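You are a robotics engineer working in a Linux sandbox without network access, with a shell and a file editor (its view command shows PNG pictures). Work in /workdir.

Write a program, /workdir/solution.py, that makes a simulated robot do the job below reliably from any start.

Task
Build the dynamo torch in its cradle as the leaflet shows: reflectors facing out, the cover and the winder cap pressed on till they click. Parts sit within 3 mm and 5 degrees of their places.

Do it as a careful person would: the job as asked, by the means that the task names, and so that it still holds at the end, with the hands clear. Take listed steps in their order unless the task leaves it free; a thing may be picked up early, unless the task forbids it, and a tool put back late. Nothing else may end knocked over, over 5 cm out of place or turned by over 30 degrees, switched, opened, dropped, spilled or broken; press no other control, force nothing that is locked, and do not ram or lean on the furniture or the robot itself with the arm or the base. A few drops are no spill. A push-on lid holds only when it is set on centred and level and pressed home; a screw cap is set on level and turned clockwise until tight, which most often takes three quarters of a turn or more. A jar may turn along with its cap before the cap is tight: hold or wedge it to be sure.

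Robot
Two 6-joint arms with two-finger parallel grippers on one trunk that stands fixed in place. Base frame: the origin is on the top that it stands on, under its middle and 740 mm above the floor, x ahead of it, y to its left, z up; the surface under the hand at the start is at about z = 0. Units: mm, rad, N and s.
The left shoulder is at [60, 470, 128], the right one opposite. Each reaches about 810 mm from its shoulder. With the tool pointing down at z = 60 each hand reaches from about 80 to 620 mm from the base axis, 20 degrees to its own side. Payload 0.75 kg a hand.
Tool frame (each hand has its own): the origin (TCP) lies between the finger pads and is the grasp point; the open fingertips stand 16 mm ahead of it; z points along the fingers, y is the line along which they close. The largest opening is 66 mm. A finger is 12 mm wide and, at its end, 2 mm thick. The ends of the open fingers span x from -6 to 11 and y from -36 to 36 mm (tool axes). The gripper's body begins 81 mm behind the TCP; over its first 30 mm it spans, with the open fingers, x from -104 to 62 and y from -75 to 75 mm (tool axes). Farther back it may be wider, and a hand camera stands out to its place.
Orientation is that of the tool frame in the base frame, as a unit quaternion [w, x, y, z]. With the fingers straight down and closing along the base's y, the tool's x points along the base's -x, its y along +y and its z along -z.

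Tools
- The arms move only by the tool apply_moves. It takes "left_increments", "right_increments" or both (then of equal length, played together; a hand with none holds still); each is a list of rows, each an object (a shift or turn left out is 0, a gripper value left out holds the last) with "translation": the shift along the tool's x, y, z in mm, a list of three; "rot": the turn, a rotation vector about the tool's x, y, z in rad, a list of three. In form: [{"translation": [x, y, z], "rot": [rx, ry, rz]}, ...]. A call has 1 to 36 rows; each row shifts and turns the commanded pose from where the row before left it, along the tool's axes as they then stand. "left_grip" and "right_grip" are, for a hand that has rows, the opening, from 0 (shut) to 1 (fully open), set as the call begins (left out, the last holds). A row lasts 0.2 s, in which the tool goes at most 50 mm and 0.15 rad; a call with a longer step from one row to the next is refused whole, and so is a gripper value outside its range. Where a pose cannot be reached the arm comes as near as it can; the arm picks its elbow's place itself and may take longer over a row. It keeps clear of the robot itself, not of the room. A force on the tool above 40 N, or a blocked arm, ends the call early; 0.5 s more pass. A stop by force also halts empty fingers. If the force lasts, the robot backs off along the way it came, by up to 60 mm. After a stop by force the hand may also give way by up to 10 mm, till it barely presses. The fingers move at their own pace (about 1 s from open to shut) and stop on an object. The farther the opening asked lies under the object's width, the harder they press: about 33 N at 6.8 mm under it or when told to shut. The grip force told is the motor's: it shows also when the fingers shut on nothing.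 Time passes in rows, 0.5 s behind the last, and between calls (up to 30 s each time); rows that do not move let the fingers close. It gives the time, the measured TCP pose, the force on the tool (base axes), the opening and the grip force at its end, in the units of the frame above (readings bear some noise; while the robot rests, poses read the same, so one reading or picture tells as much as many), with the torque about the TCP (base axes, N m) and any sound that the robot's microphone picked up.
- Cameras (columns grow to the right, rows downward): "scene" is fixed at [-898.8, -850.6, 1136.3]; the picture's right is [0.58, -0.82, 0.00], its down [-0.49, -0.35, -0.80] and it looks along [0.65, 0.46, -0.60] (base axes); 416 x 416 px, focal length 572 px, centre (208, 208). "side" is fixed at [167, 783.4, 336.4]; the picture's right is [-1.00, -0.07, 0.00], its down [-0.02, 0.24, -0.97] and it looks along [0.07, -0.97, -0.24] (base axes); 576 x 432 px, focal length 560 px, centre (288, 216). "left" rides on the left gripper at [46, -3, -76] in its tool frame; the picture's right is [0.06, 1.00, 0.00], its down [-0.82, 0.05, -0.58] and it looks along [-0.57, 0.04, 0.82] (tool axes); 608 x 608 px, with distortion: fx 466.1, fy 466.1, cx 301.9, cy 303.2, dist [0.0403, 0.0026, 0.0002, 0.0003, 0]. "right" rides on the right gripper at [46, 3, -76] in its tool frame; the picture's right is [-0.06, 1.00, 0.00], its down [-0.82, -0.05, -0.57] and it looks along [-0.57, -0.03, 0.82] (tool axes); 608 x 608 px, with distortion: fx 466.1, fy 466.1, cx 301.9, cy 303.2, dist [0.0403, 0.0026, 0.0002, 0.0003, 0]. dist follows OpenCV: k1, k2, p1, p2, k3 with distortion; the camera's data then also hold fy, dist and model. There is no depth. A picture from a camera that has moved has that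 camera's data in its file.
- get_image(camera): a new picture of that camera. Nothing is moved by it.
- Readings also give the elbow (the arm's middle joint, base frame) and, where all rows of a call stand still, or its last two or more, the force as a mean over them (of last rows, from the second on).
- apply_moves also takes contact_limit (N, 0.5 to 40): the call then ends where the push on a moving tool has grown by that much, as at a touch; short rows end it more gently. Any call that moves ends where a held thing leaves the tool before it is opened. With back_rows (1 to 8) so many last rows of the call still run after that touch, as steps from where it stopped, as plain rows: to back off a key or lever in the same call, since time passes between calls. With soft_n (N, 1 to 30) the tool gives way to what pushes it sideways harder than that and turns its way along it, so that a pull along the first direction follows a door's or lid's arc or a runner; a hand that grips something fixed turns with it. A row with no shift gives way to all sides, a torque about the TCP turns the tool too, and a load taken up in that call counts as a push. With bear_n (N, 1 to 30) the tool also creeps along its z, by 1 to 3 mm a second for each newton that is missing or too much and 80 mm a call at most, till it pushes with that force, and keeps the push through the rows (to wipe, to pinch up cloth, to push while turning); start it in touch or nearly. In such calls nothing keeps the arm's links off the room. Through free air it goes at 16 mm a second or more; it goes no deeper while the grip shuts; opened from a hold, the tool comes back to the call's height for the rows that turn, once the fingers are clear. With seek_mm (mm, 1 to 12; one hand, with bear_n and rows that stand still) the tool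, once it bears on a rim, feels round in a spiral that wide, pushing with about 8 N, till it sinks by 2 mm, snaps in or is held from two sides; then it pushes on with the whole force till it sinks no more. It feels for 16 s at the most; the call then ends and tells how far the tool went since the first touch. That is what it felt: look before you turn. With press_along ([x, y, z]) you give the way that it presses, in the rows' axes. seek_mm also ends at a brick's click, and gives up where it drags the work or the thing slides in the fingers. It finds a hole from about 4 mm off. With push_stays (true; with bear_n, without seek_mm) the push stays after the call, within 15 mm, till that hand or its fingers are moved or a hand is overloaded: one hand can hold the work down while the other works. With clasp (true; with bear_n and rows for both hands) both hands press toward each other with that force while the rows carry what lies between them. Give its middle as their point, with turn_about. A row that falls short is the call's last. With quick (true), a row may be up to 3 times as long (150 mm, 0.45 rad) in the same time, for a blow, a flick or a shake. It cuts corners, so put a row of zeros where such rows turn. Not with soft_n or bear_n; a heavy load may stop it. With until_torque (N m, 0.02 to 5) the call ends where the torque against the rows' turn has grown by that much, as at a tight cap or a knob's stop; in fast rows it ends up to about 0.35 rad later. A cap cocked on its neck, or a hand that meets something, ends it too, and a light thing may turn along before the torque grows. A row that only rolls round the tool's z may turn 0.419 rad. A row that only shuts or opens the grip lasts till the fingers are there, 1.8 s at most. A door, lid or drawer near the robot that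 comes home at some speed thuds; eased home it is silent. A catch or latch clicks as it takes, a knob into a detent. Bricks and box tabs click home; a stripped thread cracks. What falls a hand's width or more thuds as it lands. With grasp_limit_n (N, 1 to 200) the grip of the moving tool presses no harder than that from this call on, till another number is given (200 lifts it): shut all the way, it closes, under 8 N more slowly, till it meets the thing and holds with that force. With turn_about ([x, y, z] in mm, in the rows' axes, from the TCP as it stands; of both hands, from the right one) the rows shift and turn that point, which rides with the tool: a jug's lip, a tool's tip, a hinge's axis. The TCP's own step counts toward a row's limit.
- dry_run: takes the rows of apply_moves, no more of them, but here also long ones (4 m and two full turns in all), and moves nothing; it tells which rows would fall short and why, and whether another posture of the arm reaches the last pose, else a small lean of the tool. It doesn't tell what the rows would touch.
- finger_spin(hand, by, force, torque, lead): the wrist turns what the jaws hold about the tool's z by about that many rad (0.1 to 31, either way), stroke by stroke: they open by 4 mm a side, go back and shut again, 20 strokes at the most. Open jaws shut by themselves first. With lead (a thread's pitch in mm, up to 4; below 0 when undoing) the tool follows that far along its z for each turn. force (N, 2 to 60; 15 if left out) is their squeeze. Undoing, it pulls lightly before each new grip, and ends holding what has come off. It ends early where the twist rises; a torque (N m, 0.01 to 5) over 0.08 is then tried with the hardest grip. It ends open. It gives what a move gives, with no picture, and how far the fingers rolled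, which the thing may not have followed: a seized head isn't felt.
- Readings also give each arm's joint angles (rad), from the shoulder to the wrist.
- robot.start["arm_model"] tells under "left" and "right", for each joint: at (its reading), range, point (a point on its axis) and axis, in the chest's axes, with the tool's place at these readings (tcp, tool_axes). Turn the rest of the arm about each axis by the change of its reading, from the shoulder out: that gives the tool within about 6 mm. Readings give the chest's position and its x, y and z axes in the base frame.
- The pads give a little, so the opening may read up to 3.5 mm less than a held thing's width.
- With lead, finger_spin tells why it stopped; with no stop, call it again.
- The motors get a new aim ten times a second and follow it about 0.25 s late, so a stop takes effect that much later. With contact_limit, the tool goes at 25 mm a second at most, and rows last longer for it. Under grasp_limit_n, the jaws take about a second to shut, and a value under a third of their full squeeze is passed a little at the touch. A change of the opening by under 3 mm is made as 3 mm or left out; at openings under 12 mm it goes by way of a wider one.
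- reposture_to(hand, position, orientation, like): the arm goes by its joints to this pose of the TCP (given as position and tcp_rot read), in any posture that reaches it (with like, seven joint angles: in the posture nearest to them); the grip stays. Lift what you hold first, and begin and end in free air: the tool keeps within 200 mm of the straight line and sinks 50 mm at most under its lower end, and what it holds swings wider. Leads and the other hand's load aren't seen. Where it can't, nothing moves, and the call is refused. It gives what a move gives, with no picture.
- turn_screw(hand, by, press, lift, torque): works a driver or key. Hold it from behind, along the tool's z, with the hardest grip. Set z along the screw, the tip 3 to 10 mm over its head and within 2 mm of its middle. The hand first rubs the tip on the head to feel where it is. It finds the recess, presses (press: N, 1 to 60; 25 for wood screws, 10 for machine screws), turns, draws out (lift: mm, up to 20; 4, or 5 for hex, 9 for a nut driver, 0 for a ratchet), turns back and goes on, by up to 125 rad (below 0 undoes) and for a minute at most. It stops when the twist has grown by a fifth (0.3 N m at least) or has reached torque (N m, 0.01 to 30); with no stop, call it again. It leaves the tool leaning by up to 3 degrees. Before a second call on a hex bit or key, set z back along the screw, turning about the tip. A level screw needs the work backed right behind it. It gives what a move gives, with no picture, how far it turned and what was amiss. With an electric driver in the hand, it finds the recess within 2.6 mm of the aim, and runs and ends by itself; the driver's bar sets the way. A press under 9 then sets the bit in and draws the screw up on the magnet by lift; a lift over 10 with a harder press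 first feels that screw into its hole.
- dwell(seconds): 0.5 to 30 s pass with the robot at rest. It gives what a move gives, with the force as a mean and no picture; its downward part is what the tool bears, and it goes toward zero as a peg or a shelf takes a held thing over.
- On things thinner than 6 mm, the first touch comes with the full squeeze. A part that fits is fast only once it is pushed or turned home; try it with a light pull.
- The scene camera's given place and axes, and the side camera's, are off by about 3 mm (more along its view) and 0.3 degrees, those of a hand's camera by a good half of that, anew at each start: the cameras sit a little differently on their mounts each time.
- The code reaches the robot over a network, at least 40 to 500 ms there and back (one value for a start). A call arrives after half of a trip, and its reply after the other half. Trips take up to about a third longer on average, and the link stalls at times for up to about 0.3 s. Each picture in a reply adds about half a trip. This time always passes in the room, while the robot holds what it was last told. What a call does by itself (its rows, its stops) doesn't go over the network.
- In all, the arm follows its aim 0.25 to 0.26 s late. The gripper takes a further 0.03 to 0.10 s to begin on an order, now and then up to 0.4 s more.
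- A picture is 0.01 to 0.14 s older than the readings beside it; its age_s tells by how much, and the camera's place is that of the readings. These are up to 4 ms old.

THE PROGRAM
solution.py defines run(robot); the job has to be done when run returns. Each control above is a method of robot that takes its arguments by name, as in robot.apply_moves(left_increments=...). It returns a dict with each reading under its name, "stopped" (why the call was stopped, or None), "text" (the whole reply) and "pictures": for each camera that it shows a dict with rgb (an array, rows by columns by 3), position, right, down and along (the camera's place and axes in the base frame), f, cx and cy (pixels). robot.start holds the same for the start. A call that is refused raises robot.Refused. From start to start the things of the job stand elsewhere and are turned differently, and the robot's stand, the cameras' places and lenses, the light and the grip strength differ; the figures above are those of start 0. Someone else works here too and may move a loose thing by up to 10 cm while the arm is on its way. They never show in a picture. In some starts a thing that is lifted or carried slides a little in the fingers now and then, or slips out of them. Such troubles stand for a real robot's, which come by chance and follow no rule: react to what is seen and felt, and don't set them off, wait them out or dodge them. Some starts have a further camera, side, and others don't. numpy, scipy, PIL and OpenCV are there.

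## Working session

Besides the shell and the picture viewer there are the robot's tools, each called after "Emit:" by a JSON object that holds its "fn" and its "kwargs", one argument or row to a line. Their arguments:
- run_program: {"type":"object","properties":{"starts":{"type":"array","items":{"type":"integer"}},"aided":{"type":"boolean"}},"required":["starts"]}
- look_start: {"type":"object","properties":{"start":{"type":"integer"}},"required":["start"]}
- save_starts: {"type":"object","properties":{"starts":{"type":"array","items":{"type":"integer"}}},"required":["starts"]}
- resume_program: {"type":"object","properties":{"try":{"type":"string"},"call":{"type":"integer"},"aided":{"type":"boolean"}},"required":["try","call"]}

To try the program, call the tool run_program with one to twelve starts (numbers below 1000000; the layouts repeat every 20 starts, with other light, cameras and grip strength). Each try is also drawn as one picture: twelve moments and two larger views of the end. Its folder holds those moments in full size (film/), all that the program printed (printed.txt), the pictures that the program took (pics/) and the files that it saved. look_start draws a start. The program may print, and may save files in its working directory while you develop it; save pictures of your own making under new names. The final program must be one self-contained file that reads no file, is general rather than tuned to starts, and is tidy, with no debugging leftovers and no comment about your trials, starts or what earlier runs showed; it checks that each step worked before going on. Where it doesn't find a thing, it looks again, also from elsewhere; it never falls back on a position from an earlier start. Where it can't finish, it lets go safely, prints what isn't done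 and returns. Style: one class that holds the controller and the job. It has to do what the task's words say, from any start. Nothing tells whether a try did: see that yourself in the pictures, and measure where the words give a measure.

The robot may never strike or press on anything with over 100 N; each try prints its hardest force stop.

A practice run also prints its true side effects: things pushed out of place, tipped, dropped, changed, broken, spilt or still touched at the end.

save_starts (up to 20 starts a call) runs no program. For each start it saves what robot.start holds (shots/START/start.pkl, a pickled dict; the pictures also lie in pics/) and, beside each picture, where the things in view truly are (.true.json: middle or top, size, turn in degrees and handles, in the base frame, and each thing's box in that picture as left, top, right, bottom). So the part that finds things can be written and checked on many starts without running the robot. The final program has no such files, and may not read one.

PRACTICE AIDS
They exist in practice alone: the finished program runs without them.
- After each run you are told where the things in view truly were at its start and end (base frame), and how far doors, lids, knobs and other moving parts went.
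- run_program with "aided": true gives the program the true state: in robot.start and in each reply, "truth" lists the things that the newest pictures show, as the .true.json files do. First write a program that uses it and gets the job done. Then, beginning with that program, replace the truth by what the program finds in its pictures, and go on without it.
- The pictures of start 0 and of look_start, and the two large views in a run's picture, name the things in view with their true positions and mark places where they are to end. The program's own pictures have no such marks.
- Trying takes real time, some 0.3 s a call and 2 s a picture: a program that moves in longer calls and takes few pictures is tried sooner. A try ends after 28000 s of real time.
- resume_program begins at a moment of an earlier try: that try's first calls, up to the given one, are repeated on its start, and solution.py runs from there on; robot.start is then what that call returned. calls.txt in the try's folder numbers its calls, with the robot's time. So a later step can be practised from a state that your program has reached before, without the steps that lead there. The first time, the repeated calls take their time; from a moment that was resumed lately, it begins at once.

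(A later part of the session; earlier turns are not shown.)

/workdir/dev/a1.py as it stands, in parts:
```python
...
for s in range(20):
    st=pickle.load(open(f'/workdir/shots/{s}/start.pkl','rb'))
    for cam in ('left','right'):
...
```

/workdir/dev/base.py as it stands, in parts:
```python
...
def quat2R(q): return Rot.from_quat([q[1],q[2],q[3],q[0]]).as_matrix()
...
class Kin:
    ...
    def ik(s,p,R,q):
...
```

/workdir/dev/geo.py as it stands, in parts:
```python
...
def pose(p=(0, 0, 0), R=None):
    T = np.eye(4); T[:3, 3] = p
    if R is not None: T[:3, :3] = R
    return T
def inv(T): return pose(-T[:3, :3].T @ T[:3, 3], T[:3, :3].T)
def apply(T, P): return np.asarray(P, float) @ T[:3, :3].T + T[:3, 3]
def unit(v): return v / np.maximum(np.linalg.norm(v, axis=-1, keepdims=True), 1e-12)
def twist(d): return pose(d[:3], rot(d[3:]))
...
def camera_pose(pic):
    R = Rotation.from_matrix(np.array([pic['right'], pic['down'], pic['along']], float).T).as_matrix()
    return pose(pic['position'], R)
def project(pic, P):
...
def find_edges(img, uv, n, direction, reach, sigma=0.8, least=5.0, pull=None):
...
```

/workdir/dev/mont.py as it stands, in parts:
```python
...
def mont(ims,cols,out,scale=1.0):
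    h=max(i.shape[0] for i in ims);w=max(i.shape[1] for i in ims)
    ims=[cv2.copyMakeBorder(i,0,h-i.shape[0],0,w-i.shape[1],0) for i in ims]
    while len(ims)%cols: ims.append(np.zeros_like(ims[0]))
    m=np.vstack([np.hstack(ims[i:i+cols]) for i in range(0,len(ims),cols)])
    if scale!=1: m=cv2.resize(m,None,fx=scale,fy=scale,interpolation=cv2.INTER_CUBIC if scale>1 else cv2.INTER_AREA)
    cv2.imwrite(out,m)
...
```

```bash
cd /workdir; cat dev/shellmodel.py dev/ba.py dev/mont.py dev/a6.py; cat layouts.py; cat solution.py
```

```text
from geo import *
SP=dict(bx=88,by=46,fx=78.5,fy=36.5,ix=70.5,iy=28.5,fz=19,wz=22,wx=65,wy=23,floor=14,lz=25,lxo=67,lyo=25,lye=18,ls0=-38,ls1=58,
  r1a=-42,r1b=-40,r2a=-22,r2b=-20,rz=19,cy=18,ringx=-8,ri=11.6,ro=13.4,ringz=19,p1x=12,p1r=4,p1z=27,n1r=2,n1z=37,p2x=42,p2r=5,p2z=36,n2r=2.5,n2z=46,bw=1.0,bf=0.5,bs=0.5,bz=12,ox=70,oy=28,b0=0)
def shell(p):
    g=type('P',(),p)
    S=[box(-g.bx,g.bx,-g.by,g.by,g.b0,g.bz,'wood',g.bw),box(-69,69,-27,27,12,g.floor,'red',g.bs)]
    for s in (-1,1):
        S+=[box(s*g.ix,s*g.fx,-g.fy,g.fy,g.bz,g.fz,'wood',g.bf),box(-g.ix,g.ix,s*g.iy,s*g.fy,g.bz,g.fz,'wood',g.bf),
            box(s*g.wx,s*g.ox,-g.oy,g.oy,g.floor,g.wz,'red',g.bs),box(-g.wx,g.wx,s*g.wy,s*g.oy,g.floor,g.wz,'red',g.bs),
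            box(s*g.wx,s*g.lxo,-g.lye,g.lye,g.wz,g.lz,'red',0.3),box(g.ls0,g.ls1,s*g.wy,s*g.lyo,g.wz,g.lz,'red',0.3),
            box(g.r1b,g.r2a,s*g.cy,s*g.wy,g.floor,g.rz,'red',0.3)]
    S+=[box(g.r1a,g.r1b,-g.wy,g.wy,g.floor,g.rz,'red',0.3),box(g.r2a,g.r2b,-g.wy,g.wy,g.floor,g.rz,'red',0.3),
        cyl(g.ringx,g.ro,g.floor,g.ringz,'red',0.1,g.ri),cyl(g.p1x,g.p1r,g.floor,g.p1z,'red'),cyl(g.p2x,g.p2r,g.floor,g.p2z,'red'),
        cyl(g.p1x,g.n1r,g.n1z-0.3,g.n1z,'steel',0),cyl(g.p2x,g.n2r,g.n2z-0.3,g.n2z,'steel',0)]
    return S
def dark_mask(pic):
    rgb=cv2.GaussianBlur(pic['rgb'],(0,0),1.5).astype(float)
    m=((rgb.max(2)<75)&(rgb[...,0]<1.5*rgb[...,1]+8)).astype(np.uint8)
    m=cv2.morphologyEx(m,cv2.MORPH_OPEN,np.ones((7,7),np.uint8))
    return cv2.dilate(m,np.ones((11,11),np.uint8))>0
def coarse(pic,S,T,mask):
    k=4;h,w=pic['rgb'].shape[:2];pad=30
    v,u=np.mgrid[-pad:h//k+pad,-pad:w//k+pad]
    D=unit(rays(pic,np.c_[u.ravel()*k+1.5,v.ravel()*k+1.5]))
    sm=cv2.resize(pic['rgb'],None,fx=1/k,fy=1/k,interpolation=cv2.INTER_AREA).astype(np.float32)
    ok=(~mask[::k,::k]).astype(np.float32)
    red=(sm[...,0]>1.9*sm[...,1]);wood=(sm[...,0]>1.5*sm[...,2])&~red
    A=np.dstack([(red*2.-1)*ok,(wood*2.-1)*ok]).astype(np.float32)
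    for it in range(2):
        t,m,_,_=cast_all([(S,T)],D);m=m.reshape(u.shape)
        B=np.dstack([m==MAT['red'],m==MAT['wood']]).astype(np.float32)
        c=cv2.matchTemplate(B,A,cv2.TM_CCORR);y,x=np.unravel_index(c.argmax(),c.shape)
        T=pose(R=rot([(y-pad)*k/pic['f'],-(x-pad)*k/pic['f'],0]))@T
    return T
from geo import *
def bundle(views,model,p,free,plan,prior=2.0,verbose=True,posesig=(20,20,20,.1,.1,.1)):
    """views: dict(pic,img,T,mask,[T0],[others])"""
    p=dict(p);p0=dict(p);n=len(free)
    for reach,only in plan:
        S=model(p);M=[]
        for v in views:
            e=visible_edges(v['pic'],S,v['T'],v.get('others',()),v['mask'])
            C,uv,nn=image_normals(v['pic'],v['T'],e);d,col=direction_of(e)
            off,sc=find_edges(v['img'],uv,nn,d,reach,sigma=max(0.8,reach/12))
            o=inv(v['T'])[:3,3];Jp=np.zeros((len(uv),n))
            for k,name in enumerate(free):
                q=dict(p);q[name]+=0.02
                Pr=outline(model(q),o,e['step'],e['counts'])[1][e['idx']]
                Jp[:,k]=((project(v['pic'],apply(v['T'],Pr))-uv)*nn).sum(1)/0.02
            M.append((e,uv,nn,off,sc,(sc>0)*np.minimum(1,sc/15)*(col if only else 1),Jp,jacobian(v['pic'],v['T'],e['P'],nn)))
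        x=np.zeros(n+6*len(views))
        for it in range(7):
            scale=max(0.6,reach*0.55**(it+1))
            H=np.zeros((len(x),len(x)));g=np.zeros(len(x))
            H[:n,:n]+=np.eye(n)/prior**2;g[:n]+=np.array([p0[k]-p[k] for k in free])/prior**2
            for i,(e,uv,nn,off,sc,w0,Jp,J) in enumerate(M):
                ix=np.r_[np.arange(n),n+6*i+np.arange(6)];A=np.c_[Jp,J]
                r=off-A@x[ix];w=w0/(1+(r/scale)**2)**2
                H[np.ix_(ix,ix)]+=A.T@(A*w[:,None]);g[ix]+=A.T@(w*off)
                W0=1/np.array(views[i].get('sig',posesig),float)**2
                H[ix[n:],ix[n:]]+=W0
                if 'T0' in views[i]: g[ix[n:]]+=W0*untwist(inv(views[i]['T'])@views[i]['T0'])
                views[i]['info']=dict(e=e,r=r,sc=sc,fit=np.mean((sc>0)&(abs(r)<1)))
            x=np.linalg.solve(H,g)
        for k,name in enumerate(free): p[name]+=x[k]
        for i,v in enumerate(views): v['T']=v['T']@twist(x[n+6*i:n+6*i+6])
        if verbose: print(reach,'fit %.2f'%np.mean([v['info']['fit'] for v in views]))
    sd=np.sqrt(np.diag(np.linalg.inv(H))[:n])
    print(' '.join('%s=%.2f(%.2f)'%(k,p[k],s) for k,s in zip(free,sd)))
    return p
import sys,cv2,numpy as np
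def mont(ims,cols,out,scale=1.0):
    h=max(i.shape[0] for i in ims);w=max(i.shape[1] for i in ims)
    ims=[cv2.copyMakeBorder(i,0,h-i.shape[0],0,w-i.shape[1],0) for i in ims]
    while len(ims)%cols: ims.append(np.zeros_like(ims[0]))
    m=np.vstack([np.hstack(ims[i:i+cols]) for i in range(0,len(ims),cols)])
    if scale!=1: m=cv2.resize(m,None,fx=scale,fy=scale,interpolation=cv2.INTER_CUBIC if scale>1 else cv2.INTER_AREA)
    cv2.imwrite(out,m)
if __name__=='__main__':
    cols=int(sys.argv[1]);sc=float(sys.argv[2])
    ims=[]
    for f in sys.argv[3:]:
        im=cv2.imread(f); cv2.putText(im,f.split('/')[-1][:-4],(5,im.shape[0]-8),0,0.6,(0,255,255),1); ims.append(im)
    mont(ims,cols,'/workdir/pics/t.png',sc)
import sys;sys.path.insert(0,'/workdir/dev')
from geo import *
from base import Kin,IDX
from scipy.optimize import least_squares
import pickle
np.set_printoptions(precision=2, suppress=True, linewidth=170)
log=pickle.load(open('/workdir/runs/004_start1/log.pkl','rb'));p,Ts=pickle.load(open('/workdir/dev/T2.pkl','rb'))
st=pickle.load(open('/workdir/shots/1/start.pkl','rb'))
for h in ('left','right'):
    k=Kin(st['arm_model'][h]);D=[]
    M=inv(pose(k.p0,k.R0))@camera_pose(st['pictures'][h])
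    for (t,c,r,l),T in zip(log,Ts):
        if c!=h: continue
        Tt=camera_pose(r['pictures'][c])@inv(M)
        q0=np.array(l[h+'_joint angles'])[IDX]
        q=k.ik(Tt[:3,3],Tt[:3,:3],q0)
        D.append((q,T,q0))
    W=pose([233.5,38,-1.4],rot([0,0,np.radians(-91)]))
    for q,T,q0 in D:
        E=W@inv(T)@inv(M); qt=k.ik(E[:3,3],E[:3,:3],q)
        print(h,q,'q-q0',(q-q0)*1000,'true-q',(qt-q)*1000)
    def res(x,show=False):
        out=[]
        for q,T,_ in D:
            C=pose(*k.fk(q+x[:6]))@M@twist(x[6:12])
            e=untwist(inv(W@twist([x[12],x[13],0,0,0,x[14]]))@C@T@pose([0,0,25]))-[0,0,25,0,0,0]
            if show: print(e[:3],np.degrees(e[3:]))
            out.append(e/[.5,.5,.5,.003,.003,.003])
        return np.r_[np.concatenate(out),x/np.r_[[.05]*6,1.5,1.5,1.5,.003,.003,.003,.4,.4,.005]]
    s=least_squares(res,np.zeros(15),loss='soft_l1');print(s.x[:6]*1000,s.x[6:9],s.x[9:12]*1000,s.x[12:]);res(s.x,True)
import json,pickle,numpy as np,cv2
for s in range(20):
    t=json.load(open(f'shots/{s}/pics/000_scene.true.json'))['things']
    d=pickle.load(open(f'shots/{s}/start.pkl','rb'))
    print(s,d['left_position'],d['right_position'],[c for c in d['pictures']], d['pictures']['scene']['position'],d['pictures']['side']['position'], d['arm_model']['left']['point'][1])
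    for x in t: print('    ',x['name'],x['centre'],x['size'],x['yaw'],x['tilt'],x['foot_top_z'])
import numpy as np, cv2, pickle, json, time
from scipy.spatial.transform import Rotation as Rot
np.set_printoptions(precision=2, suppress=True, linewidth=170)
def quat2R(q): return Rot.from_quat([q[1],q[2],q[3],q[0]]).as_matrix()
DOWN=np.diag([-1.,1,-1])
def Rz(a): return Rot.from_rotvec([0,0,a]).as_matrix()
def Ry(a): return Rot.from_rotvec([0,a,0]).as_matrix()
def Rx(a): return Rot.from_rotvec([a,0,0]).as_matrix()
class X:
    def __init__(s,robot):
        s.r=robot; s.last=robot.start; s.log=[]
        s.cmd={h:s.pose(h) for h in ('left','right')}
    def pose(s,h): return np.array(s.last[h+'_position'],float),quat2R(s.last[h+'_tcp_rot'])
    def rows(s,p0,R0,p1,R1,step=30,rstep=0.14,n=None):
        rv=Rot.from_matrix(R0.T@R1).as_rotvec()
        n=n or max(1,int(np.ceil(max(np.linalg.norm(p1-p0)/step,np.linalg.norm(rv)/rstep))))
        out=[];R=R0
        for i in range(n):
            out.append({'translation':(R.T@(p1-p0)/n).tolist(),'rot':(rv/n).tolist()})
            R=R@Rot.from_rotvec(rv/n).as_matrix()
        return out
    def go(s,h,p,R=None,grip=None,step=30,tag='',**kw):
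        p0,R0=s.cmd[h]; p=np.array(p,float); R=R0 if R is None else R
        rows=s.rows(p0,R0,p,R,step)
        if grip is not None: kw[h+'_grip']=grip
        for i in range(0,len(rows),36):
            t0=time.time()
            s.last=s.r.apply_moves(**{h+'_increments':rows[i:i+36]},**kw)
        s.cmd[h]=(p,R)
        pm,Rm=s.pose(h)
        print(tag,h,'t',s.last['time'],'cmd',p,'err',pm-p,'rot',np.degrees(Rot.from_matrix(Rm@R.T).as_rotvec()),'F',s.last[h+'_ft_force'],'stop',s.last['stopped'],list(s.last['pictures']))
        return s.last
    def snap(s,cam,tag):
        r=s.r.get_image(camera=cam)
        s.log.append((tag,cam,r,{k:v for k,v in s.last.items() if k!='pictures'}))
        return r
    def save(s): pickle.dump(s.log,open('log.pkl','wb'))
IDX=[0,1,3,4,5,6]
class Kin:
    def __init__(s,m,chest=(0,0,128.)):
        s.q0=np.array(m['at'])[IDX]; s.pt=np.array(m['point'])[IDX]+chest
        s.ax=np.array(m['axis'])[IDX]; s.ax/=np.linalg.norm(s.ax,axis=1)[:,None]
        s.rng=np.array(m['range'])[IDX]
        s.p0=np.array(m['tcp'])+chest; s.R0=Rot.from_matrix(np.array(m['tool_axes']).T).as_matrix()
    def fk(s,q,jac=False):
        R=np.eye(3);t=np.zeros(3);A=[];P=[]
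        for a,p,d in zip(s.ax,s.pt,q-s.q0):
            A.append(R@a);P.append(R@p+t)
            Rj=cv2.Rodrigues(a*d)[0]; t=t+R@(p-Rj@p); R=R@Rj
        p=R@s.p0+t; R=R@s.R0
        if not jac: return p,R
        A=np.array(A);P=np.array(P)
        return p,R,np.vstack([np.cross(A,p-P).T,A.T]),P
    def ik(s,p,R,q):
        q=np.array(q,float)
        for i in range(50):
            p1,R1,J,_=s.fk(q,True)
            e=np.r_[p-p1,Rot.from_matrix(R@R1.T).as_rotvec()]
            d=np.linalg.lstsq(J,e,rcond=None)[0]; d*=min(1,0.3/max(1e-9,abs(d).max())); q+=d
            if abs(d).max()<1e-7: break
        return q
def look(target,dist,yaw,pitch):
    R=Rz(yaw)@Ry(pitch)@DOWN
    return np.array(target)-R@np.array([46,0,-76])-dist*(R@np.array([-0.42,0,0.907])),R
def wxyz(R):
    q=Rot.from_matrix(R).as_quat(); return [float(q[3]),float(q[0]),float(q[1]),float(q[2])]
def run(robot):
    x=X(robot); K={h:Kin(robot.start['arm_model'][h]) for h in ('left','right')}
    fr=[]
    x.go('right',[300,-300,250],DOWN)
    h='left';k=K[h]
    x.go(h,[230,80,130],Rz(-np.pi/2)@DOWN)
    def sync(p,R):
        x.last=robot.reposture_to(hand=h,position=list(map(float,p)),orientation=wxyz(R),like=x.last[h+'_joint angles']); x.cmd[h]=(np.array(p,float),R)
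    sync([230,80,110],Rz(-np.pi/2)@DOWN)
    q=k.ik(*x.cmd[h],np.array(x.last['left_joint angles'])[IDX])
    def rec(tag,q): fr.append((tag,q.copy(),{a:b for a,b in x.last.items() if a not in('pictures','truth')}))
    def step(tag,q,n=1,rest=0):
        p,R=k.fk(q); rows=x.rows(*x.cmd[h],p,R,n=n)+[{}]*rest; x.last=robot.apply_moves(left_increments=rows); x.cmd[h]=(p,R); rec(tag,q)
    for i in range(10): step('zero',q)
    for i in range(14): q[5]+=0.004; step('j5',q)
    for i in range(8):
        q[5]-=0.004; step('j5rest',q,1,0); x.last=robot.dwell(seconds=1); rec('dwell',q)
    for j in (0,2,4,3):
        for i in range(30): q[j]+=0.001; step('slow%d'%j,q)
    for i in range(10): q[0]-=0.008; step('ramp0',q,8)
    for i in range(10): q[0]+=0.008; step('ramp0fast',q,1)
    pickle.dump(fr,open('fr.pkl','wb'))
    x.go('left',[250,330,120],Rz(-np.pi/2)@DOWN)
    x.go('right',[380,-330,120],Rz(np.pi/2)@DOWN)
    for g in (1,0.75,0.5,0.3,0.15,0):
        x.last=robot.apply_moves(left_increments=[{}]*3,right_increments=[{}]*3,left_grip=g,right_grip=g)
        print(g,x.last['time'],x.last['left_opening'],x.last['right_opening'],x.last['left_grip_force'])
        x.snap('left','finger');x.snap('right','finger')
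    x.last=robot.apply_moves(left_increments=[{}]*3,right_increments=[{}]*3,left_grip=1,right_grip=1)
    x.save()
```

```bash
cd /workdir; cat > dev/v1.py <<'E'
import sys;sys.path.insert(0,'/workdir/dev')
import pickle,cv2,numpy as np
from mont import mont
log=pickle.load(open('/workdir/runs/005_start1/log.pkl','rb'))
ims=[]
for t,c,r,l in log:
    if c=='left':
        im=np.ascontiguousarray(r['pictures'][c]['rgb'][:,:,::-1]); im=(255*(im/255.)**0.6).astype(np.uint8)
        cv2.putText(im,str(l['left_opening']),(5,20),0,0.6,(0,255,255),1); ims.append(im)
mont(ims,3,'/workdir/pics/t.png')
E
python3 dev/v1.py
```

```text
(no output)
```

View /workdir/pics/t.png

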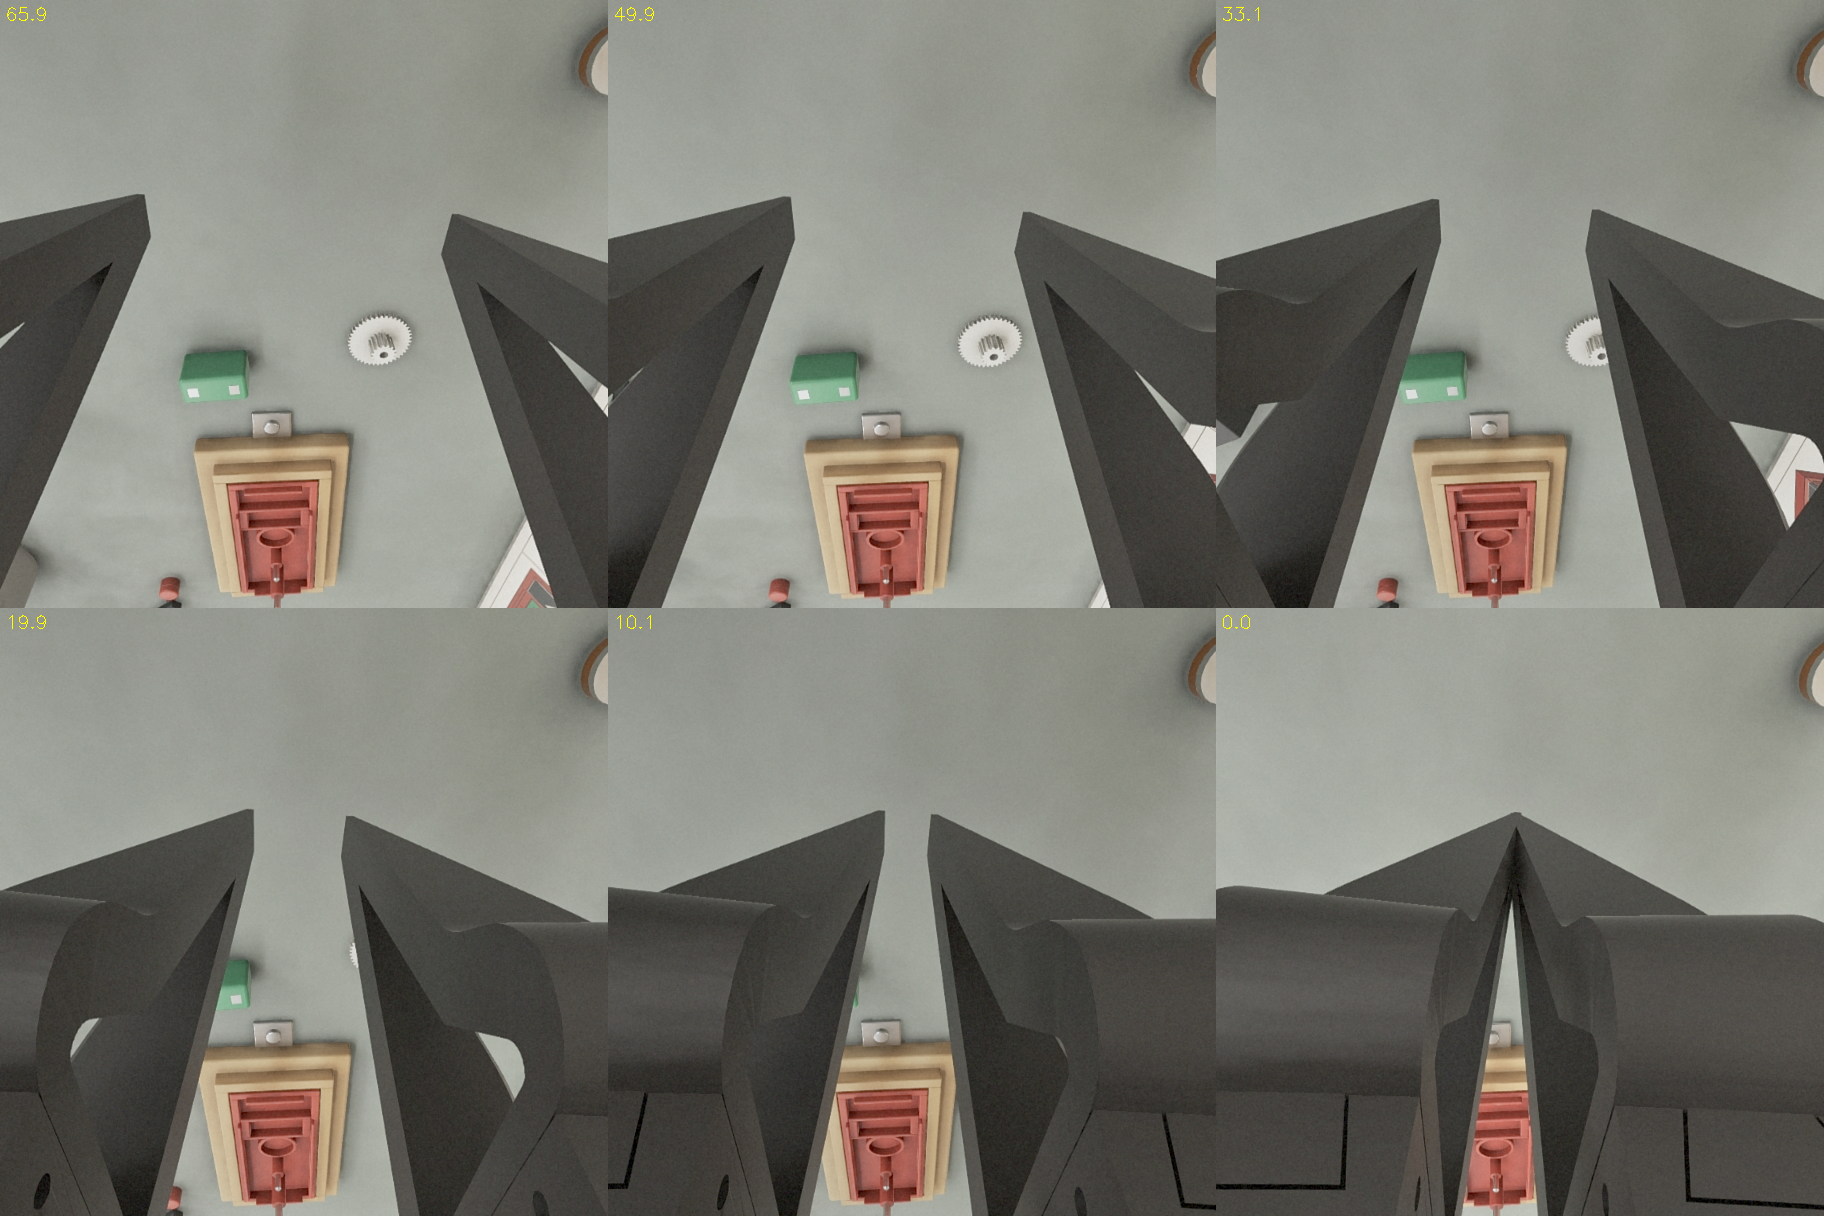

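```bash
cd /workdir; cat > dev/v2.py <<'E'
import sys;sys.path.insert(0,'/workdir/dev')
import pickle,cv2,numpy as np
from mont import mont
from geo import *
from base import *
log=pickle.load(open('/workdir/runs/005_start1/log.pkl','rb'))
st=pickle.load(open('/workdir/shots/1/start.pkl','rb'))
print({k:(np.round(v,2).tolist()) for k,v in st['arm_model']['left'].items()})
ims=[]
for t,c,r,l in log:
    op=l[c+'_opening']
    if op<60: continue
    pic=r['pictures'][c]
    M=inv(pose(l[c+'_position'],quat2R(l[c+'_tcp_rot'])))@camera_pose(pic)
    im=(255*(pic['rgb'][:,:,::-1]/255.)**0.5).astype(np.uint8)
    for s in (-1,1):
        # rectify onto the plane y = s*op/2 ; 6 px per mm ; x horizontal , z vertical
        k=7
        z,x=np.mgrid[-70:25:1/k,-30:30:1/k]
        P=np.stack([x,0*x+s*op/2,z],-1)
        uv=project(pic,apply(inv(M),P)).astype(np.float32)
        o=cv2.remap(im,uv[...,0],uv[...,1],cv2.INTER_CUBIC)
        for xx in range(-30,31,10): cv2.line(o,((xx+30)*k,0),((xx+30)*k,o.shape[0]),(0,255,255) if xx==0 else (0,120,120),1)
        for zz in range(-70,25,10): cv2.line(o,(0,(zz+70)*k),(o.shape[1],(zz+70)*k),(0,255,255) if zz==0 else (0,120,120),1)
        ims.append(o)
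mont(ims,4,'/workdir/pics/t.png')
E
python3 dev/v2.py
```

```text
Traceback (most recent call last):
  File "/workdir/dev/v2.py", line 8, in <module>
    print({k:(np.round(v,2).tolist()) for k,v in st['arm_model']['left'].items()})
              ~~~~~~~~^^^^^
numpy._core._exceptions._UFuncOutputCastingError: Cannot cast ufunc 'multiply' output from dtype('float64') to dtype('bool') with casting rule 'same_kind'
```

View /workdir/pics/t.png

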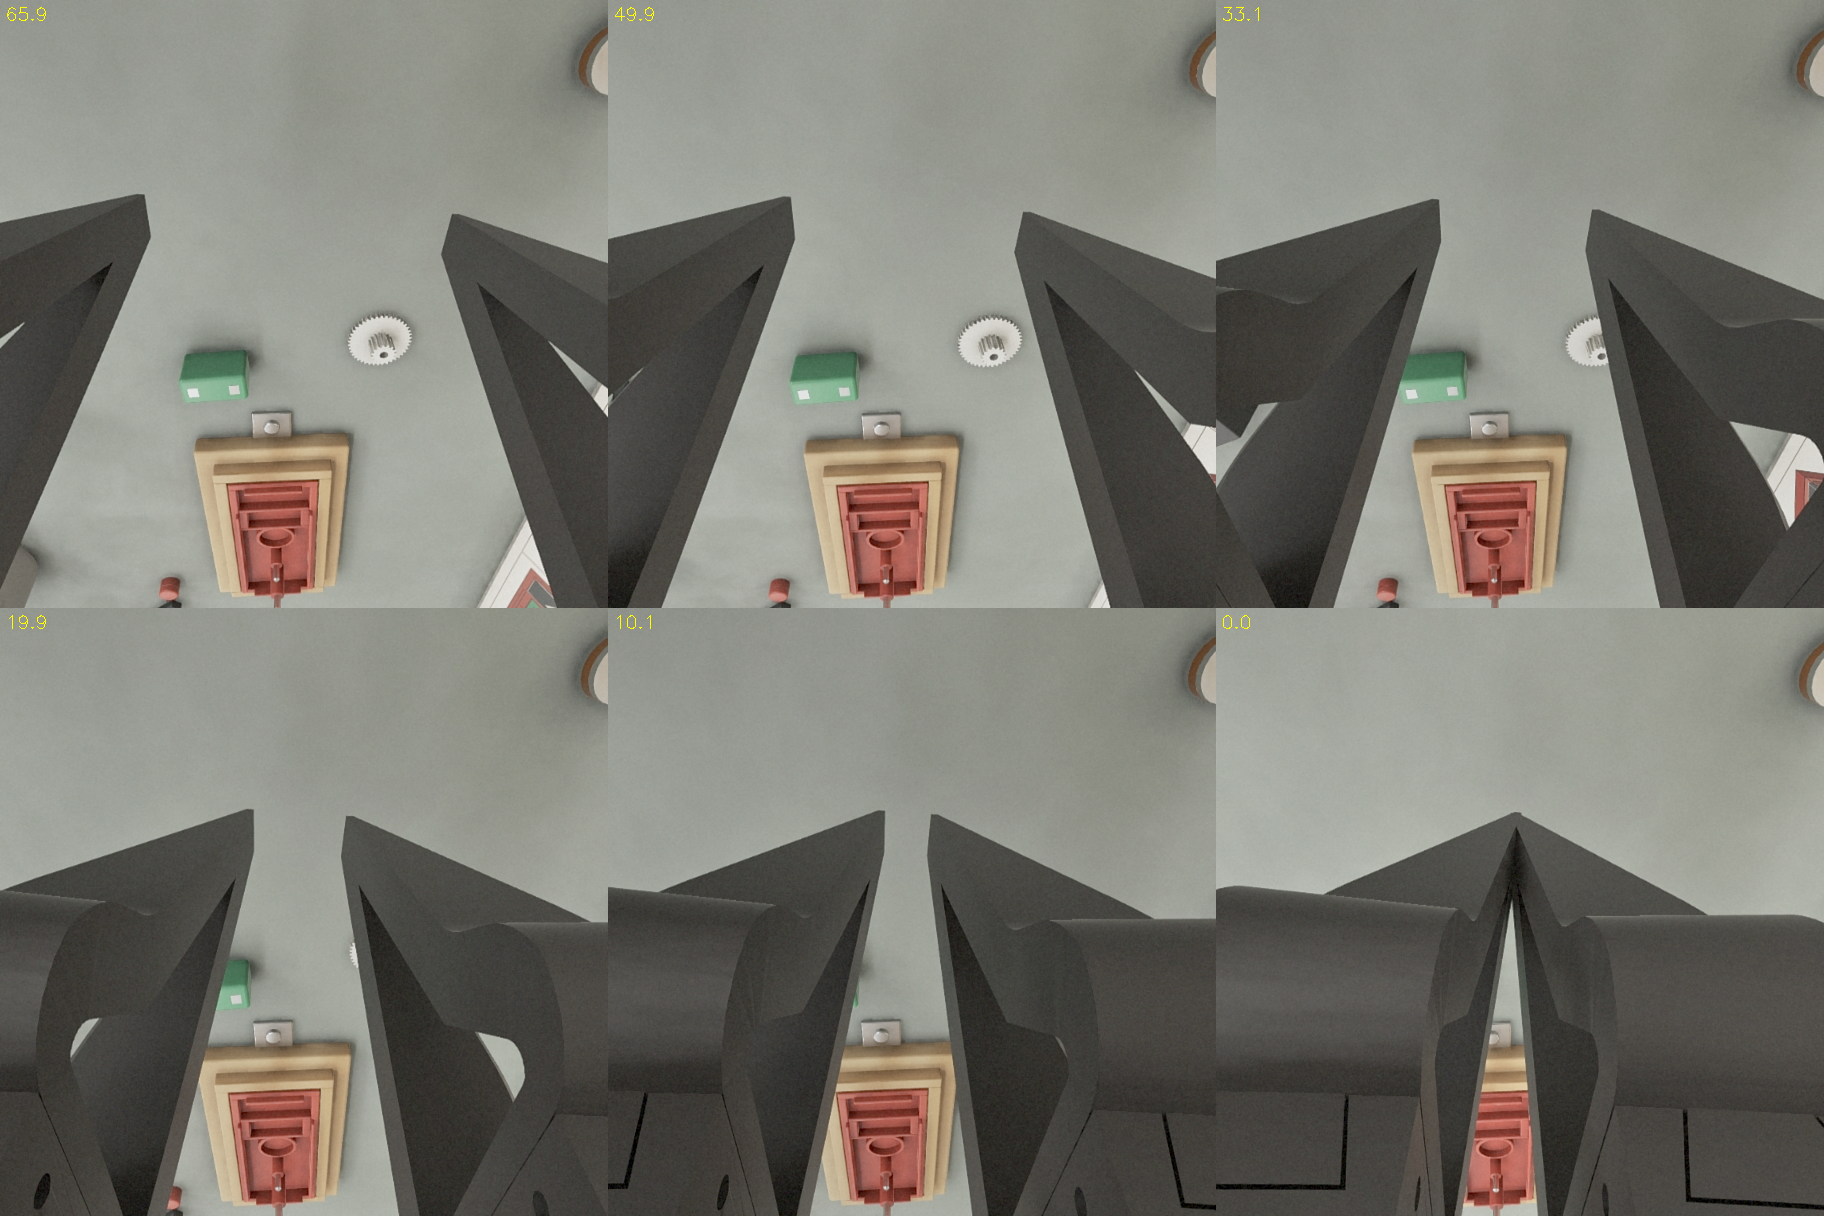

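```bash
cd /workdir; sed -i "s/^print({k:.*/print(st['arm_model']['left'])/" dev/v2.py; python3 dev/v2.py
```

```text
{'at': [0.86359, 0.05219, 0.0, 1.29538, -0.0014, 1.81375, 0.85905], 'range': [[-3.05433, 3.05433], [-1.81514, 1.22173], [0.0, 0.0], [0.03491, 3.10669], [-3.05433, 3.05433], [-1.8326, 2.19911], [-3.05433, 3.05433]], 'point': [[60.0, 470.0, -48.0], [60.0, 470.0, 0.0], [60.0, 470.0, 0.0], [108.8, 412.9, 296.5], [235.5, 264.6, 340.8], [298.9, 190.5, 362.9], [297.7, 192.2, 258.2]], 'axis': [[0.0, 0.0, -1.0], [0.7602, 0.6497, 0.0], [0.0, 0.0, 0.0], [0.7602, 0.6497, 0.0], [-0.6336, 0.7413, -0.2212], [0.76, 0.65, 0.0014], [0.0119, -0.016, 0.9998]], 'slides': [False, False, False, False, False, False, False], 'tcp': [296.6, 193.7, 163.2], 'tool_axes': [[-0.9999, 0.0033, 0.0112], [0.0034, 0.9999, 0.016], [-0.0111, 0.016, -0.9998]]}
```

View /workdir/pics/t.png

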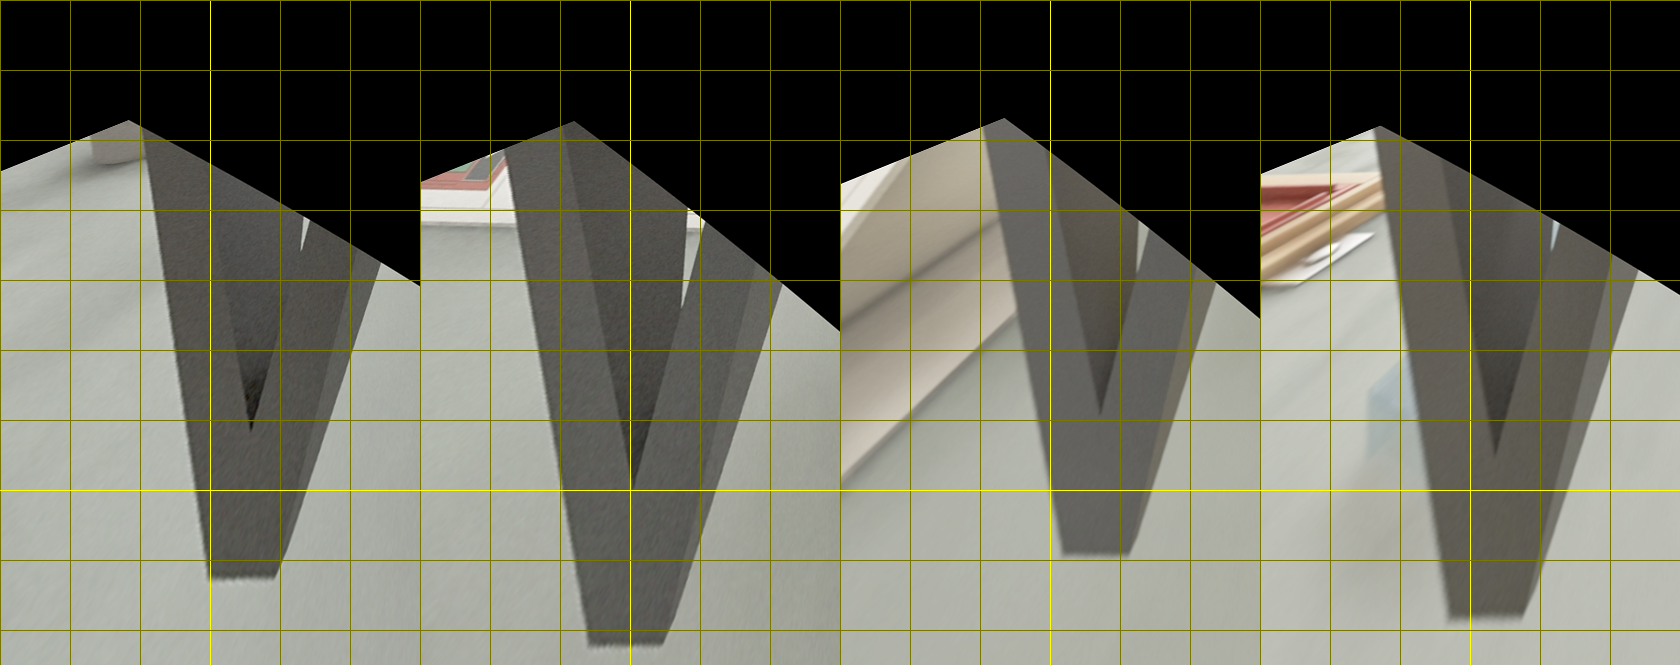

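```bash
cd /workdir; cat > dev/f1.py <<'E'
import sys;sys.path.insert(0,'/workdir/dev')
import pickle,cv2,numpy as np
from geo import *
from base import *
from scipy.optimize import least_squares
log=pickle.load(open('/workdir/runs/005_start1/log.pkl','rb'))
V=[]
for t,c,r,l in log:
    if l[c+'_opening']>5: V.append((c+'1',c,r['pictures'][c],l))
for s in range(20):
    st=pickle.load(open(f'/workdir/shots/{s}/start.pkl','rb'))
    for c in ('left','right'): V.append((c+str(s),c,st['pictures'][c],st))
keys=sorted(set(v[0] for v in V))
def pts(g,op):
    xa,xb,xe,xc,tc,xd,td,w=g
    P=[];T=[]
    for s in (-1,1):
        f=lambda x,t,z:np.array([x,s*(op/2+w+t),z])
        A,B,C,D,E=f(xa,0,16),f(xb,0,16),f(xc,tc,16),f(xd,td,-20),f(xe,0,-40)
        for a,b,n,lo,hi in ((E,A,20,0,.95),(A,B,8,.15,.85),(C,D,20,.05,.8)):
            u=np.linspace(lo,hi,n)[:,None];P.append(a+u*(b-a));T.append(np.tile(unit(b-a)*s,(n,1)))
    return np.concatenate(P),np.concatenate(T)
g=np.array([-3,7,-11,7,2,15,20,0.]);off={k:np.zeros(6) for k in keys}
Ms=[inv(pose(l[c+'_position'],quat2R(l[c+'_tcp_rot'])))@camera_pose(pic) for k,c,pic,l in V]
for reach in (25,12,5,2.5):
    obs=[]
    for (k,c,pic,l),M in zip(V,Ms):
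        P,T=pts(g,l[c+'_opening']);W=inv(M@twist(off[k]))
        uv=project(pic,apply(W,P));t=unit(project(pic,apply(W,P+.1*T))-uv);n=np.c_[-t[:,1],t[:,0]]
        n*=-1 if n[22,0]<0 else 1
        o,sc=find_edges(pic['rgb'].astype(np.float32),uv,n,np.ones((len(uv),3))/3**.5,reach,sigma=1,least=25)
        ok=(sc>0)&(uv>5).all(1)&(uv<602).all(1)
        obs.append((uv+o[:,None]*n,n,ok))
    def res(x):
        out=[]
        for (k,c,pic,l),M,(goal,n,ok) in zip(V,Ms,obs):
            i=8+6*keys.index(k)
            uv=project(pic,apply(inv(M@twist(x[i:i+6])),pts(x[:8],l[c+'_opening'])[0]))
            out.append(((goal-uv)*n).sum(1)*ok)
        return np.r_[np.concatenate(out),(x[8:].reshape(-1,6)/[1.5,1.5,1.5,.003,.003,.003]).ravel()*.5,(x[3]-x[1])*10]
    from scipy.sparse import lil_matrix
    x0=np.r_[g,np.concatenate([off[k] for k in keys])]
    S=lil_matrix((len(res(x0)),len(x0)));S[:,:8]=1
    for j,v in enumerate(V): i=8+6*keys.index(v[0]);S[j*96:(j+1)*96,i:i+6]=1
    for i in range(8,len(x0)): S[96*len(V)+i-8,i]=1
    s=least_squares(res,x0,loss='cauchy',f_scale=max(.4,reach/6),jac_sparsity=S,x_scale=np.r_[[1]*8,[1,1,1,.003,.003,.003]*len(keys)],max_nfev=40)
    g=s.x[:8];off={k:s.x[8+6*i:14+6*i] for i,k in enumerate(keys)}
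    r=res(s.x)[:96*len(V)];print(reach,g,np.median(abs(r[r!=0])),np.mean(r!=0))
O=np.array([off[k] for k in keys]);print(O[:,:3].mean(0),O[:,:3].std(0),np.degrees(O[:,3:]).mean(0),np.degrees(O[:,3:]).std(0))
for k in ('left1','right1'):print(k,off[k][:3],off[k][3:]*1000)
print(O[:,:3].T)
E
python3 dev/f1.py; python3 dev/a6.py | grep -v "^left\|^right" | awk 'NR==1||NR==14'
```

```text
25 [ -1.46   7.09 -10.91   8.6    2.26  15.38  19.36   0.29] 1.0645038867083862 0.9375
12 [ -1.22   7.11 -10.6    8.62   2.24  15.44  19.26   0.17] 0.6887871373588794 0.9208333333333333
5 [ -1.2    7.12 -10.46   8.69   2.1   15.48  19.19   0.12] 0.47619016089161753 0.8852083333333334
2.5 [ -1.22   7.12 -10.36   8.69   2.08  15.51  19.12   0.11] 0.31728343549657867 0.818125
[0.27 0.19 0.06] [1.11 1.08 1.31] [-0.01  0.01 -0.  ] [0.05 0.05 0.05]
left1 [ 1.99 -0.47 -2.8 ] [ 0.41  0.38 -3.57]
right1 [ 1.44 -1.41  2.2 ] [ 0.78 -0.12  0.19]
[[ 0.02  1.99  0.94  0.27  0.53  1.17  1.08  0.85  0.46  1.01 -0.65  1.15  0.28  1.42  1.48 -0.25  1.19  1.28  2.99  0.26 -1.82  1.44 -0.65 -0.12  0.54 -1.95  1.11
   0.6  -0.36  0.07 -0.67  0.93 -1.81  0.68 -0.34 -1.29 -0.31 -1.29  0.3  -1.86]
 [ 1.99 -0.47  0.44  1.34 -0.78  2.26 -0.05  0.75 -1.42 -1.8  -0.73 -0.09  0.3   2.23 -0.05  0.36  0.78 -0.46  0.51  0.4  -0.4  -1.41  0.98  1.38  0.03 -1.13  1.14
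   1.42 -1.08 -0.23  2.18 -0.5  -0.94  0.48 -0.67  1.43  0.51 -0.11 -1.76  0.91]
 [-0.78 -2.8  -1.41 -1.25 -0.22  1.08 -1.43  1.89 -0.79  0.84 -1.99 -0.44  0.66 -0.65  1.33  0.59 -0.83  0.87  0.64 -0.05 -0.87  2.2  -1.62  2.23  0.55 -0.11  1.01
   0.03  1.14  1.6   1.16  0.87 -1.96 -1.03  0.75  2.04  0.3  -0.36 -2.54  1.7 ]]
[ 30.72  -4.85   3.65 -28.19 -53.1  -39.57] [ 1.75  0.18 -2.67] [-0.07 -2.78 -1.85] [ 0.67  0.26 -0.01]
[ -2.35  11.39 -14.85  -8.62  30.06   0.62] [ 1.38 -0.96  2.23] [ 0.14  0.27 -0.04] [-0.07 -0.03 -0.01]
```

```bash
cd /workdir; cat > dev/f2.py <<'E'
import sys;sys.path.insert(0,'/workdir/dev')
import pickle,numpy as np
from base import *
np.set_printoptions(precision=1, suppress=True, linewidth=170)
st=pickle.load(open('/workdir/shots/1/start.pkl','rb'));k=Kin(st['arm_model']['left'])
fr=pickle.load(open('/workdir/runs/005_start1/fr.pkl','rb'))
last=None;q00=None
for i,(t,q,r) in enumerate(fr):
    qm=k.ik(np.array(r['left_position']),quat2R(r['left_tcp_rot']),q)
    if q00 is None:q00=q
    if t.startswith('ramp') or (t in('slow0','slow2') and i%2==0): print(t,(q-q00)*1000,(qm-q00)*1000,r['time'])
print(fr[-1][2]['text'])
E
python3 dev/f2.py
```

```text
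slow0 [ 1.  0.  0.  0.  0. 24.] [-4.  10.1  6.1  0.9 -3.5 32.4] 47.5
slow0 [ 3.  0.  0.  0.  0. 24.] [-3.1 10.4  5.6  0.5  1.1 22.2] 49.2
slow0 [ 5.  0.  0.  0.  0. 24.] [-1.6 10.8  4.9  3.2  2.4 20. ] 50.9
slow0 [ 7.  0.  0.  0.  0. 24.] [-1.6 10.8  4.9  3.2  2.4 20. ] 52.6
slow0 [ 9.  0.  0.  0.  0. 24.] [ 1.7  9.1  7.2  1.3  2.6 21.1] 54.2
slow0 [11.  0.  0.  0.  0. 24.] [ 5.   9.   7.4  1.3  2.5 21.5] 55.9
slow0 [13.  0.  0.  0.  0. 24.] [ 9.5  9.5  6.7  1.4  2.8 20.4] 57.6
slow0 [15.  0.  0.  0.  0. 24.] [10.5 10.5  5.2  0.2  5.9 21.8] 59.3
slow0 [17.  0.  0.  0.  0. 24.] [12.2  9.4  7.2  1.4  2.4 23.1] 61.0
slow0 [19.  0.  0.  0.  0. 24.] [13.6  9.6  6.8  1.4  2.5 21.6] 62.7
slow0 [21.  0.  0.  0.  0. 24.] [16.2  9.9  6.4  1.5  2.6 22.8] 64.4
slow0 [23.  0.  0.  0.  0. 24.] [18.   8.1  8.7  1.5  2.1 23.2] 66.1
slow0 [25.  0.  0.  0.  0. 24.] [19.5 12.   6.5  3.1  4.2 19.9] 67.9
slow0 [27.  0.  0.  0.  0. 24.] [22.4 12.   7.5  1.2  3.9 22. ] 69.6
slow0 [29.  0.  0.  0.  0. 24.] [25.  12.9  6.2  2.   6.1 21.5] 71.3
slow2 [30.  0.  1.  0.  0. 24.] [24.8 13.   6.   2.   6.2 21.3] 73.0
slow2 [30.  0.  3.  0.  0. 24.] [28.1 11.9  8.3  2.4  0.6 21.7] 74.7
slow2 [30.  0.  5.  0.  0. 24.] [28.9 13.1  6.5  0.5  1.9 23.1] 76.4
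slow2 [30.  0.  7.  0.  0. 24.] [28.4 12.2  7.9  1.6 -1.1 22.3] 78.1
slow2 [30.  0.  9.  0.  0. 24.] [28.8 12.  14.2  0.5 -4.6 23. ] 79.8
slow2 [30.  0. 11.  0.  0. 24.] [28.1 11.8 16.6  0.2 -2.4 22.4] 81.5
slow2 [30.  0. 13.  0.  0. 24.] [28.  12.2 16.   0.2 -2.2 22.3] 83.2
slow2 [30.  0. 15.  0.  0. 24.] [28.7 12.2 16.1  0.2 -2.3 23. ] 84.9
slow2 [30.  0. 17.  0.  0. 24.] [29.  12.8 17.  -0.9 -1.1 23.6] 86.6
slow2 [30.  0. 19.  0.  0. 24.] [28.5 12.1 21.6 -0.1 -3.2 22.9] 88.3
slow2 [30.  0. 21.  0.  0. 24.] [28.  12.4 27.9  0.7 -8.  22.1] 90.0
slow2 [30.  0. 23.  0.  0. 24.] [27.9 11.6 28.8  2.3 -4.4 21.5] 91.7
slow2 [30.  0. 25.  0.  0. 24.] [27.9 11.6 28.8  2.3 -4.4 21.5] 93.4
slow2 [30.  0. 27.  0.  0. 24.] [28.5 12.1 30.8 -1.   1.  23.2] 95.1
slow2 [30.  0. 29.  0.  0. 24.] [27.8 12.  32.  -0.8 -4.5 22.4] 96.8
ramp0 [22.  0. 30. 30. 30. 24.] [31.5 12.1 42.3 27.2 26.  30. ] 151.0
ramp0 [14.  0. 30. 30. 30. 24.] [24.8 12.7 41.3 28.5 30.2 28.6] 153.3
ramp0 [ 6.  0. 30. 30. 30. 24.] [15.1 12.4 40.8 26.7 22.9 27.9] 155.6
ramp0 [-2.  0. 30. 30. 30. 24.] [ 9.7 14.4 38.9 27.  29.2 28.1] 157.8
ramp0 [-10.   0.  30.  30.  30.  24.] [ 2.6 14.1 40.4 22.9 29.5 30.8] 160.0
ramp0 [-18.   0.  30.  30.  30.  24.] [-7.3 17.7 33.4 23.2 35.  30.8] 162.3
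ramp0 [-26.   0.  30.  30.  30.  24.] [-13.6  16.9  35.   23.3  29.8  30.1] 164.6
ramp0 [-34.   0.  30.  30.  30.  24.] [-21.9  18.6  34.1  24.6  32.8  32.8] 166.8
ramp0 [-42.   0.  30.  30.  30.  24.] [-31.   20.4  32.1  26.5  27.8  31.5] 169.1
ramp0 [-50.   0.  30.  30.  30.  24.] [-37.8  20.7  31.4  24.4  29.1  33.8] 171.3
ramp0fast [-42.   0.  30.  30.  30.  24.] [-38.1  20.7  32.2  25.1  30.1  33.3] 172.1
ramp0fast [-34.   0.  30.  30.  30.  24.] [-30.3  20.2  33.3  22.8  28.4  36.1] 173.0
ramp0fast [-26.   0.  30.  30.  30.  24.] [-25.3  20.7  30.2  24.5  34.6  35.1] 173.9
ramp0fast [-18.   0.  30.  30.  30.  24.] [-13.3  20.   33.   22.5  31.3  39.1] 174.7
ramp0fast [-10.   0.  30.  30.  30.  24.] [-10.8  21.   31.3  23.8  29.3  38.4] 175.6
ramp0fast [-2.  0. 30. 30. 30. 24.] [-1.4 23.4 25.9 23.9 36.7 39.4] 176.4
ramp0fast [ 6.  0. 30. 30. 30. 24.] [ 8.1 24.6 26.  23.4 33.4 37.7] 177.3
ramp0fast [14.  0. 30. 30. 30. 24.] [18.2 24.2 26.9 24.  32.7 40.5] 178.2
ramp0fast [22.  0. 30. 30. 30. 24.] [22.4 23.7 27.3 25.9 32.  35.6] 179.1
ramp0fast [30.  0. 30. 30. 30. 24.] [31.3 25.  23.5 23.4 38.  38.3] 179.9
time: 179.9
left_position: [207.9, 87.3, 93.5]
left_tcp_rot: [-0.044, 0.701, 0.711, 0.007]
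left_ft_force: [-2.9, 9.2, -1.2]
left_wrist_torque: [-0.15, -0.04, -0.04]
left_opening: 65.9
left_grip_force: 0.1
left_joint angles: [1.19, 0.302, 0.0, 1.623, 0.024, 1.302, -0.374]
left_elbow: [114.1, 333.7, 397.0]
right_position: [298.9, -298.4, 248.6]
right_tcp_rot: [0.001, 0.0, 1.0, 0.003]
right_ft_force: [5.0, 4.2, 2.8]
right_wrist_torque: [0.01, -0.13, -0.07]
right_opening: 65.9
right_grip_force: 0.0
right_joint angles: [0.62, -0.218, 0.0, 1.74, 0.005, 1.614, 0.62]
right_elbow: [55.0, -474.1, 434.0]
left joints allow a turn about the tool's z of: [2.618, -3.316]
chest position: [-0.0, 0.0, 128.0]
chest axes: [[1.0, 0.0, 0.0], [0.0, 1.0, 0.0], [0.0, 0.0, 1.0]]
```

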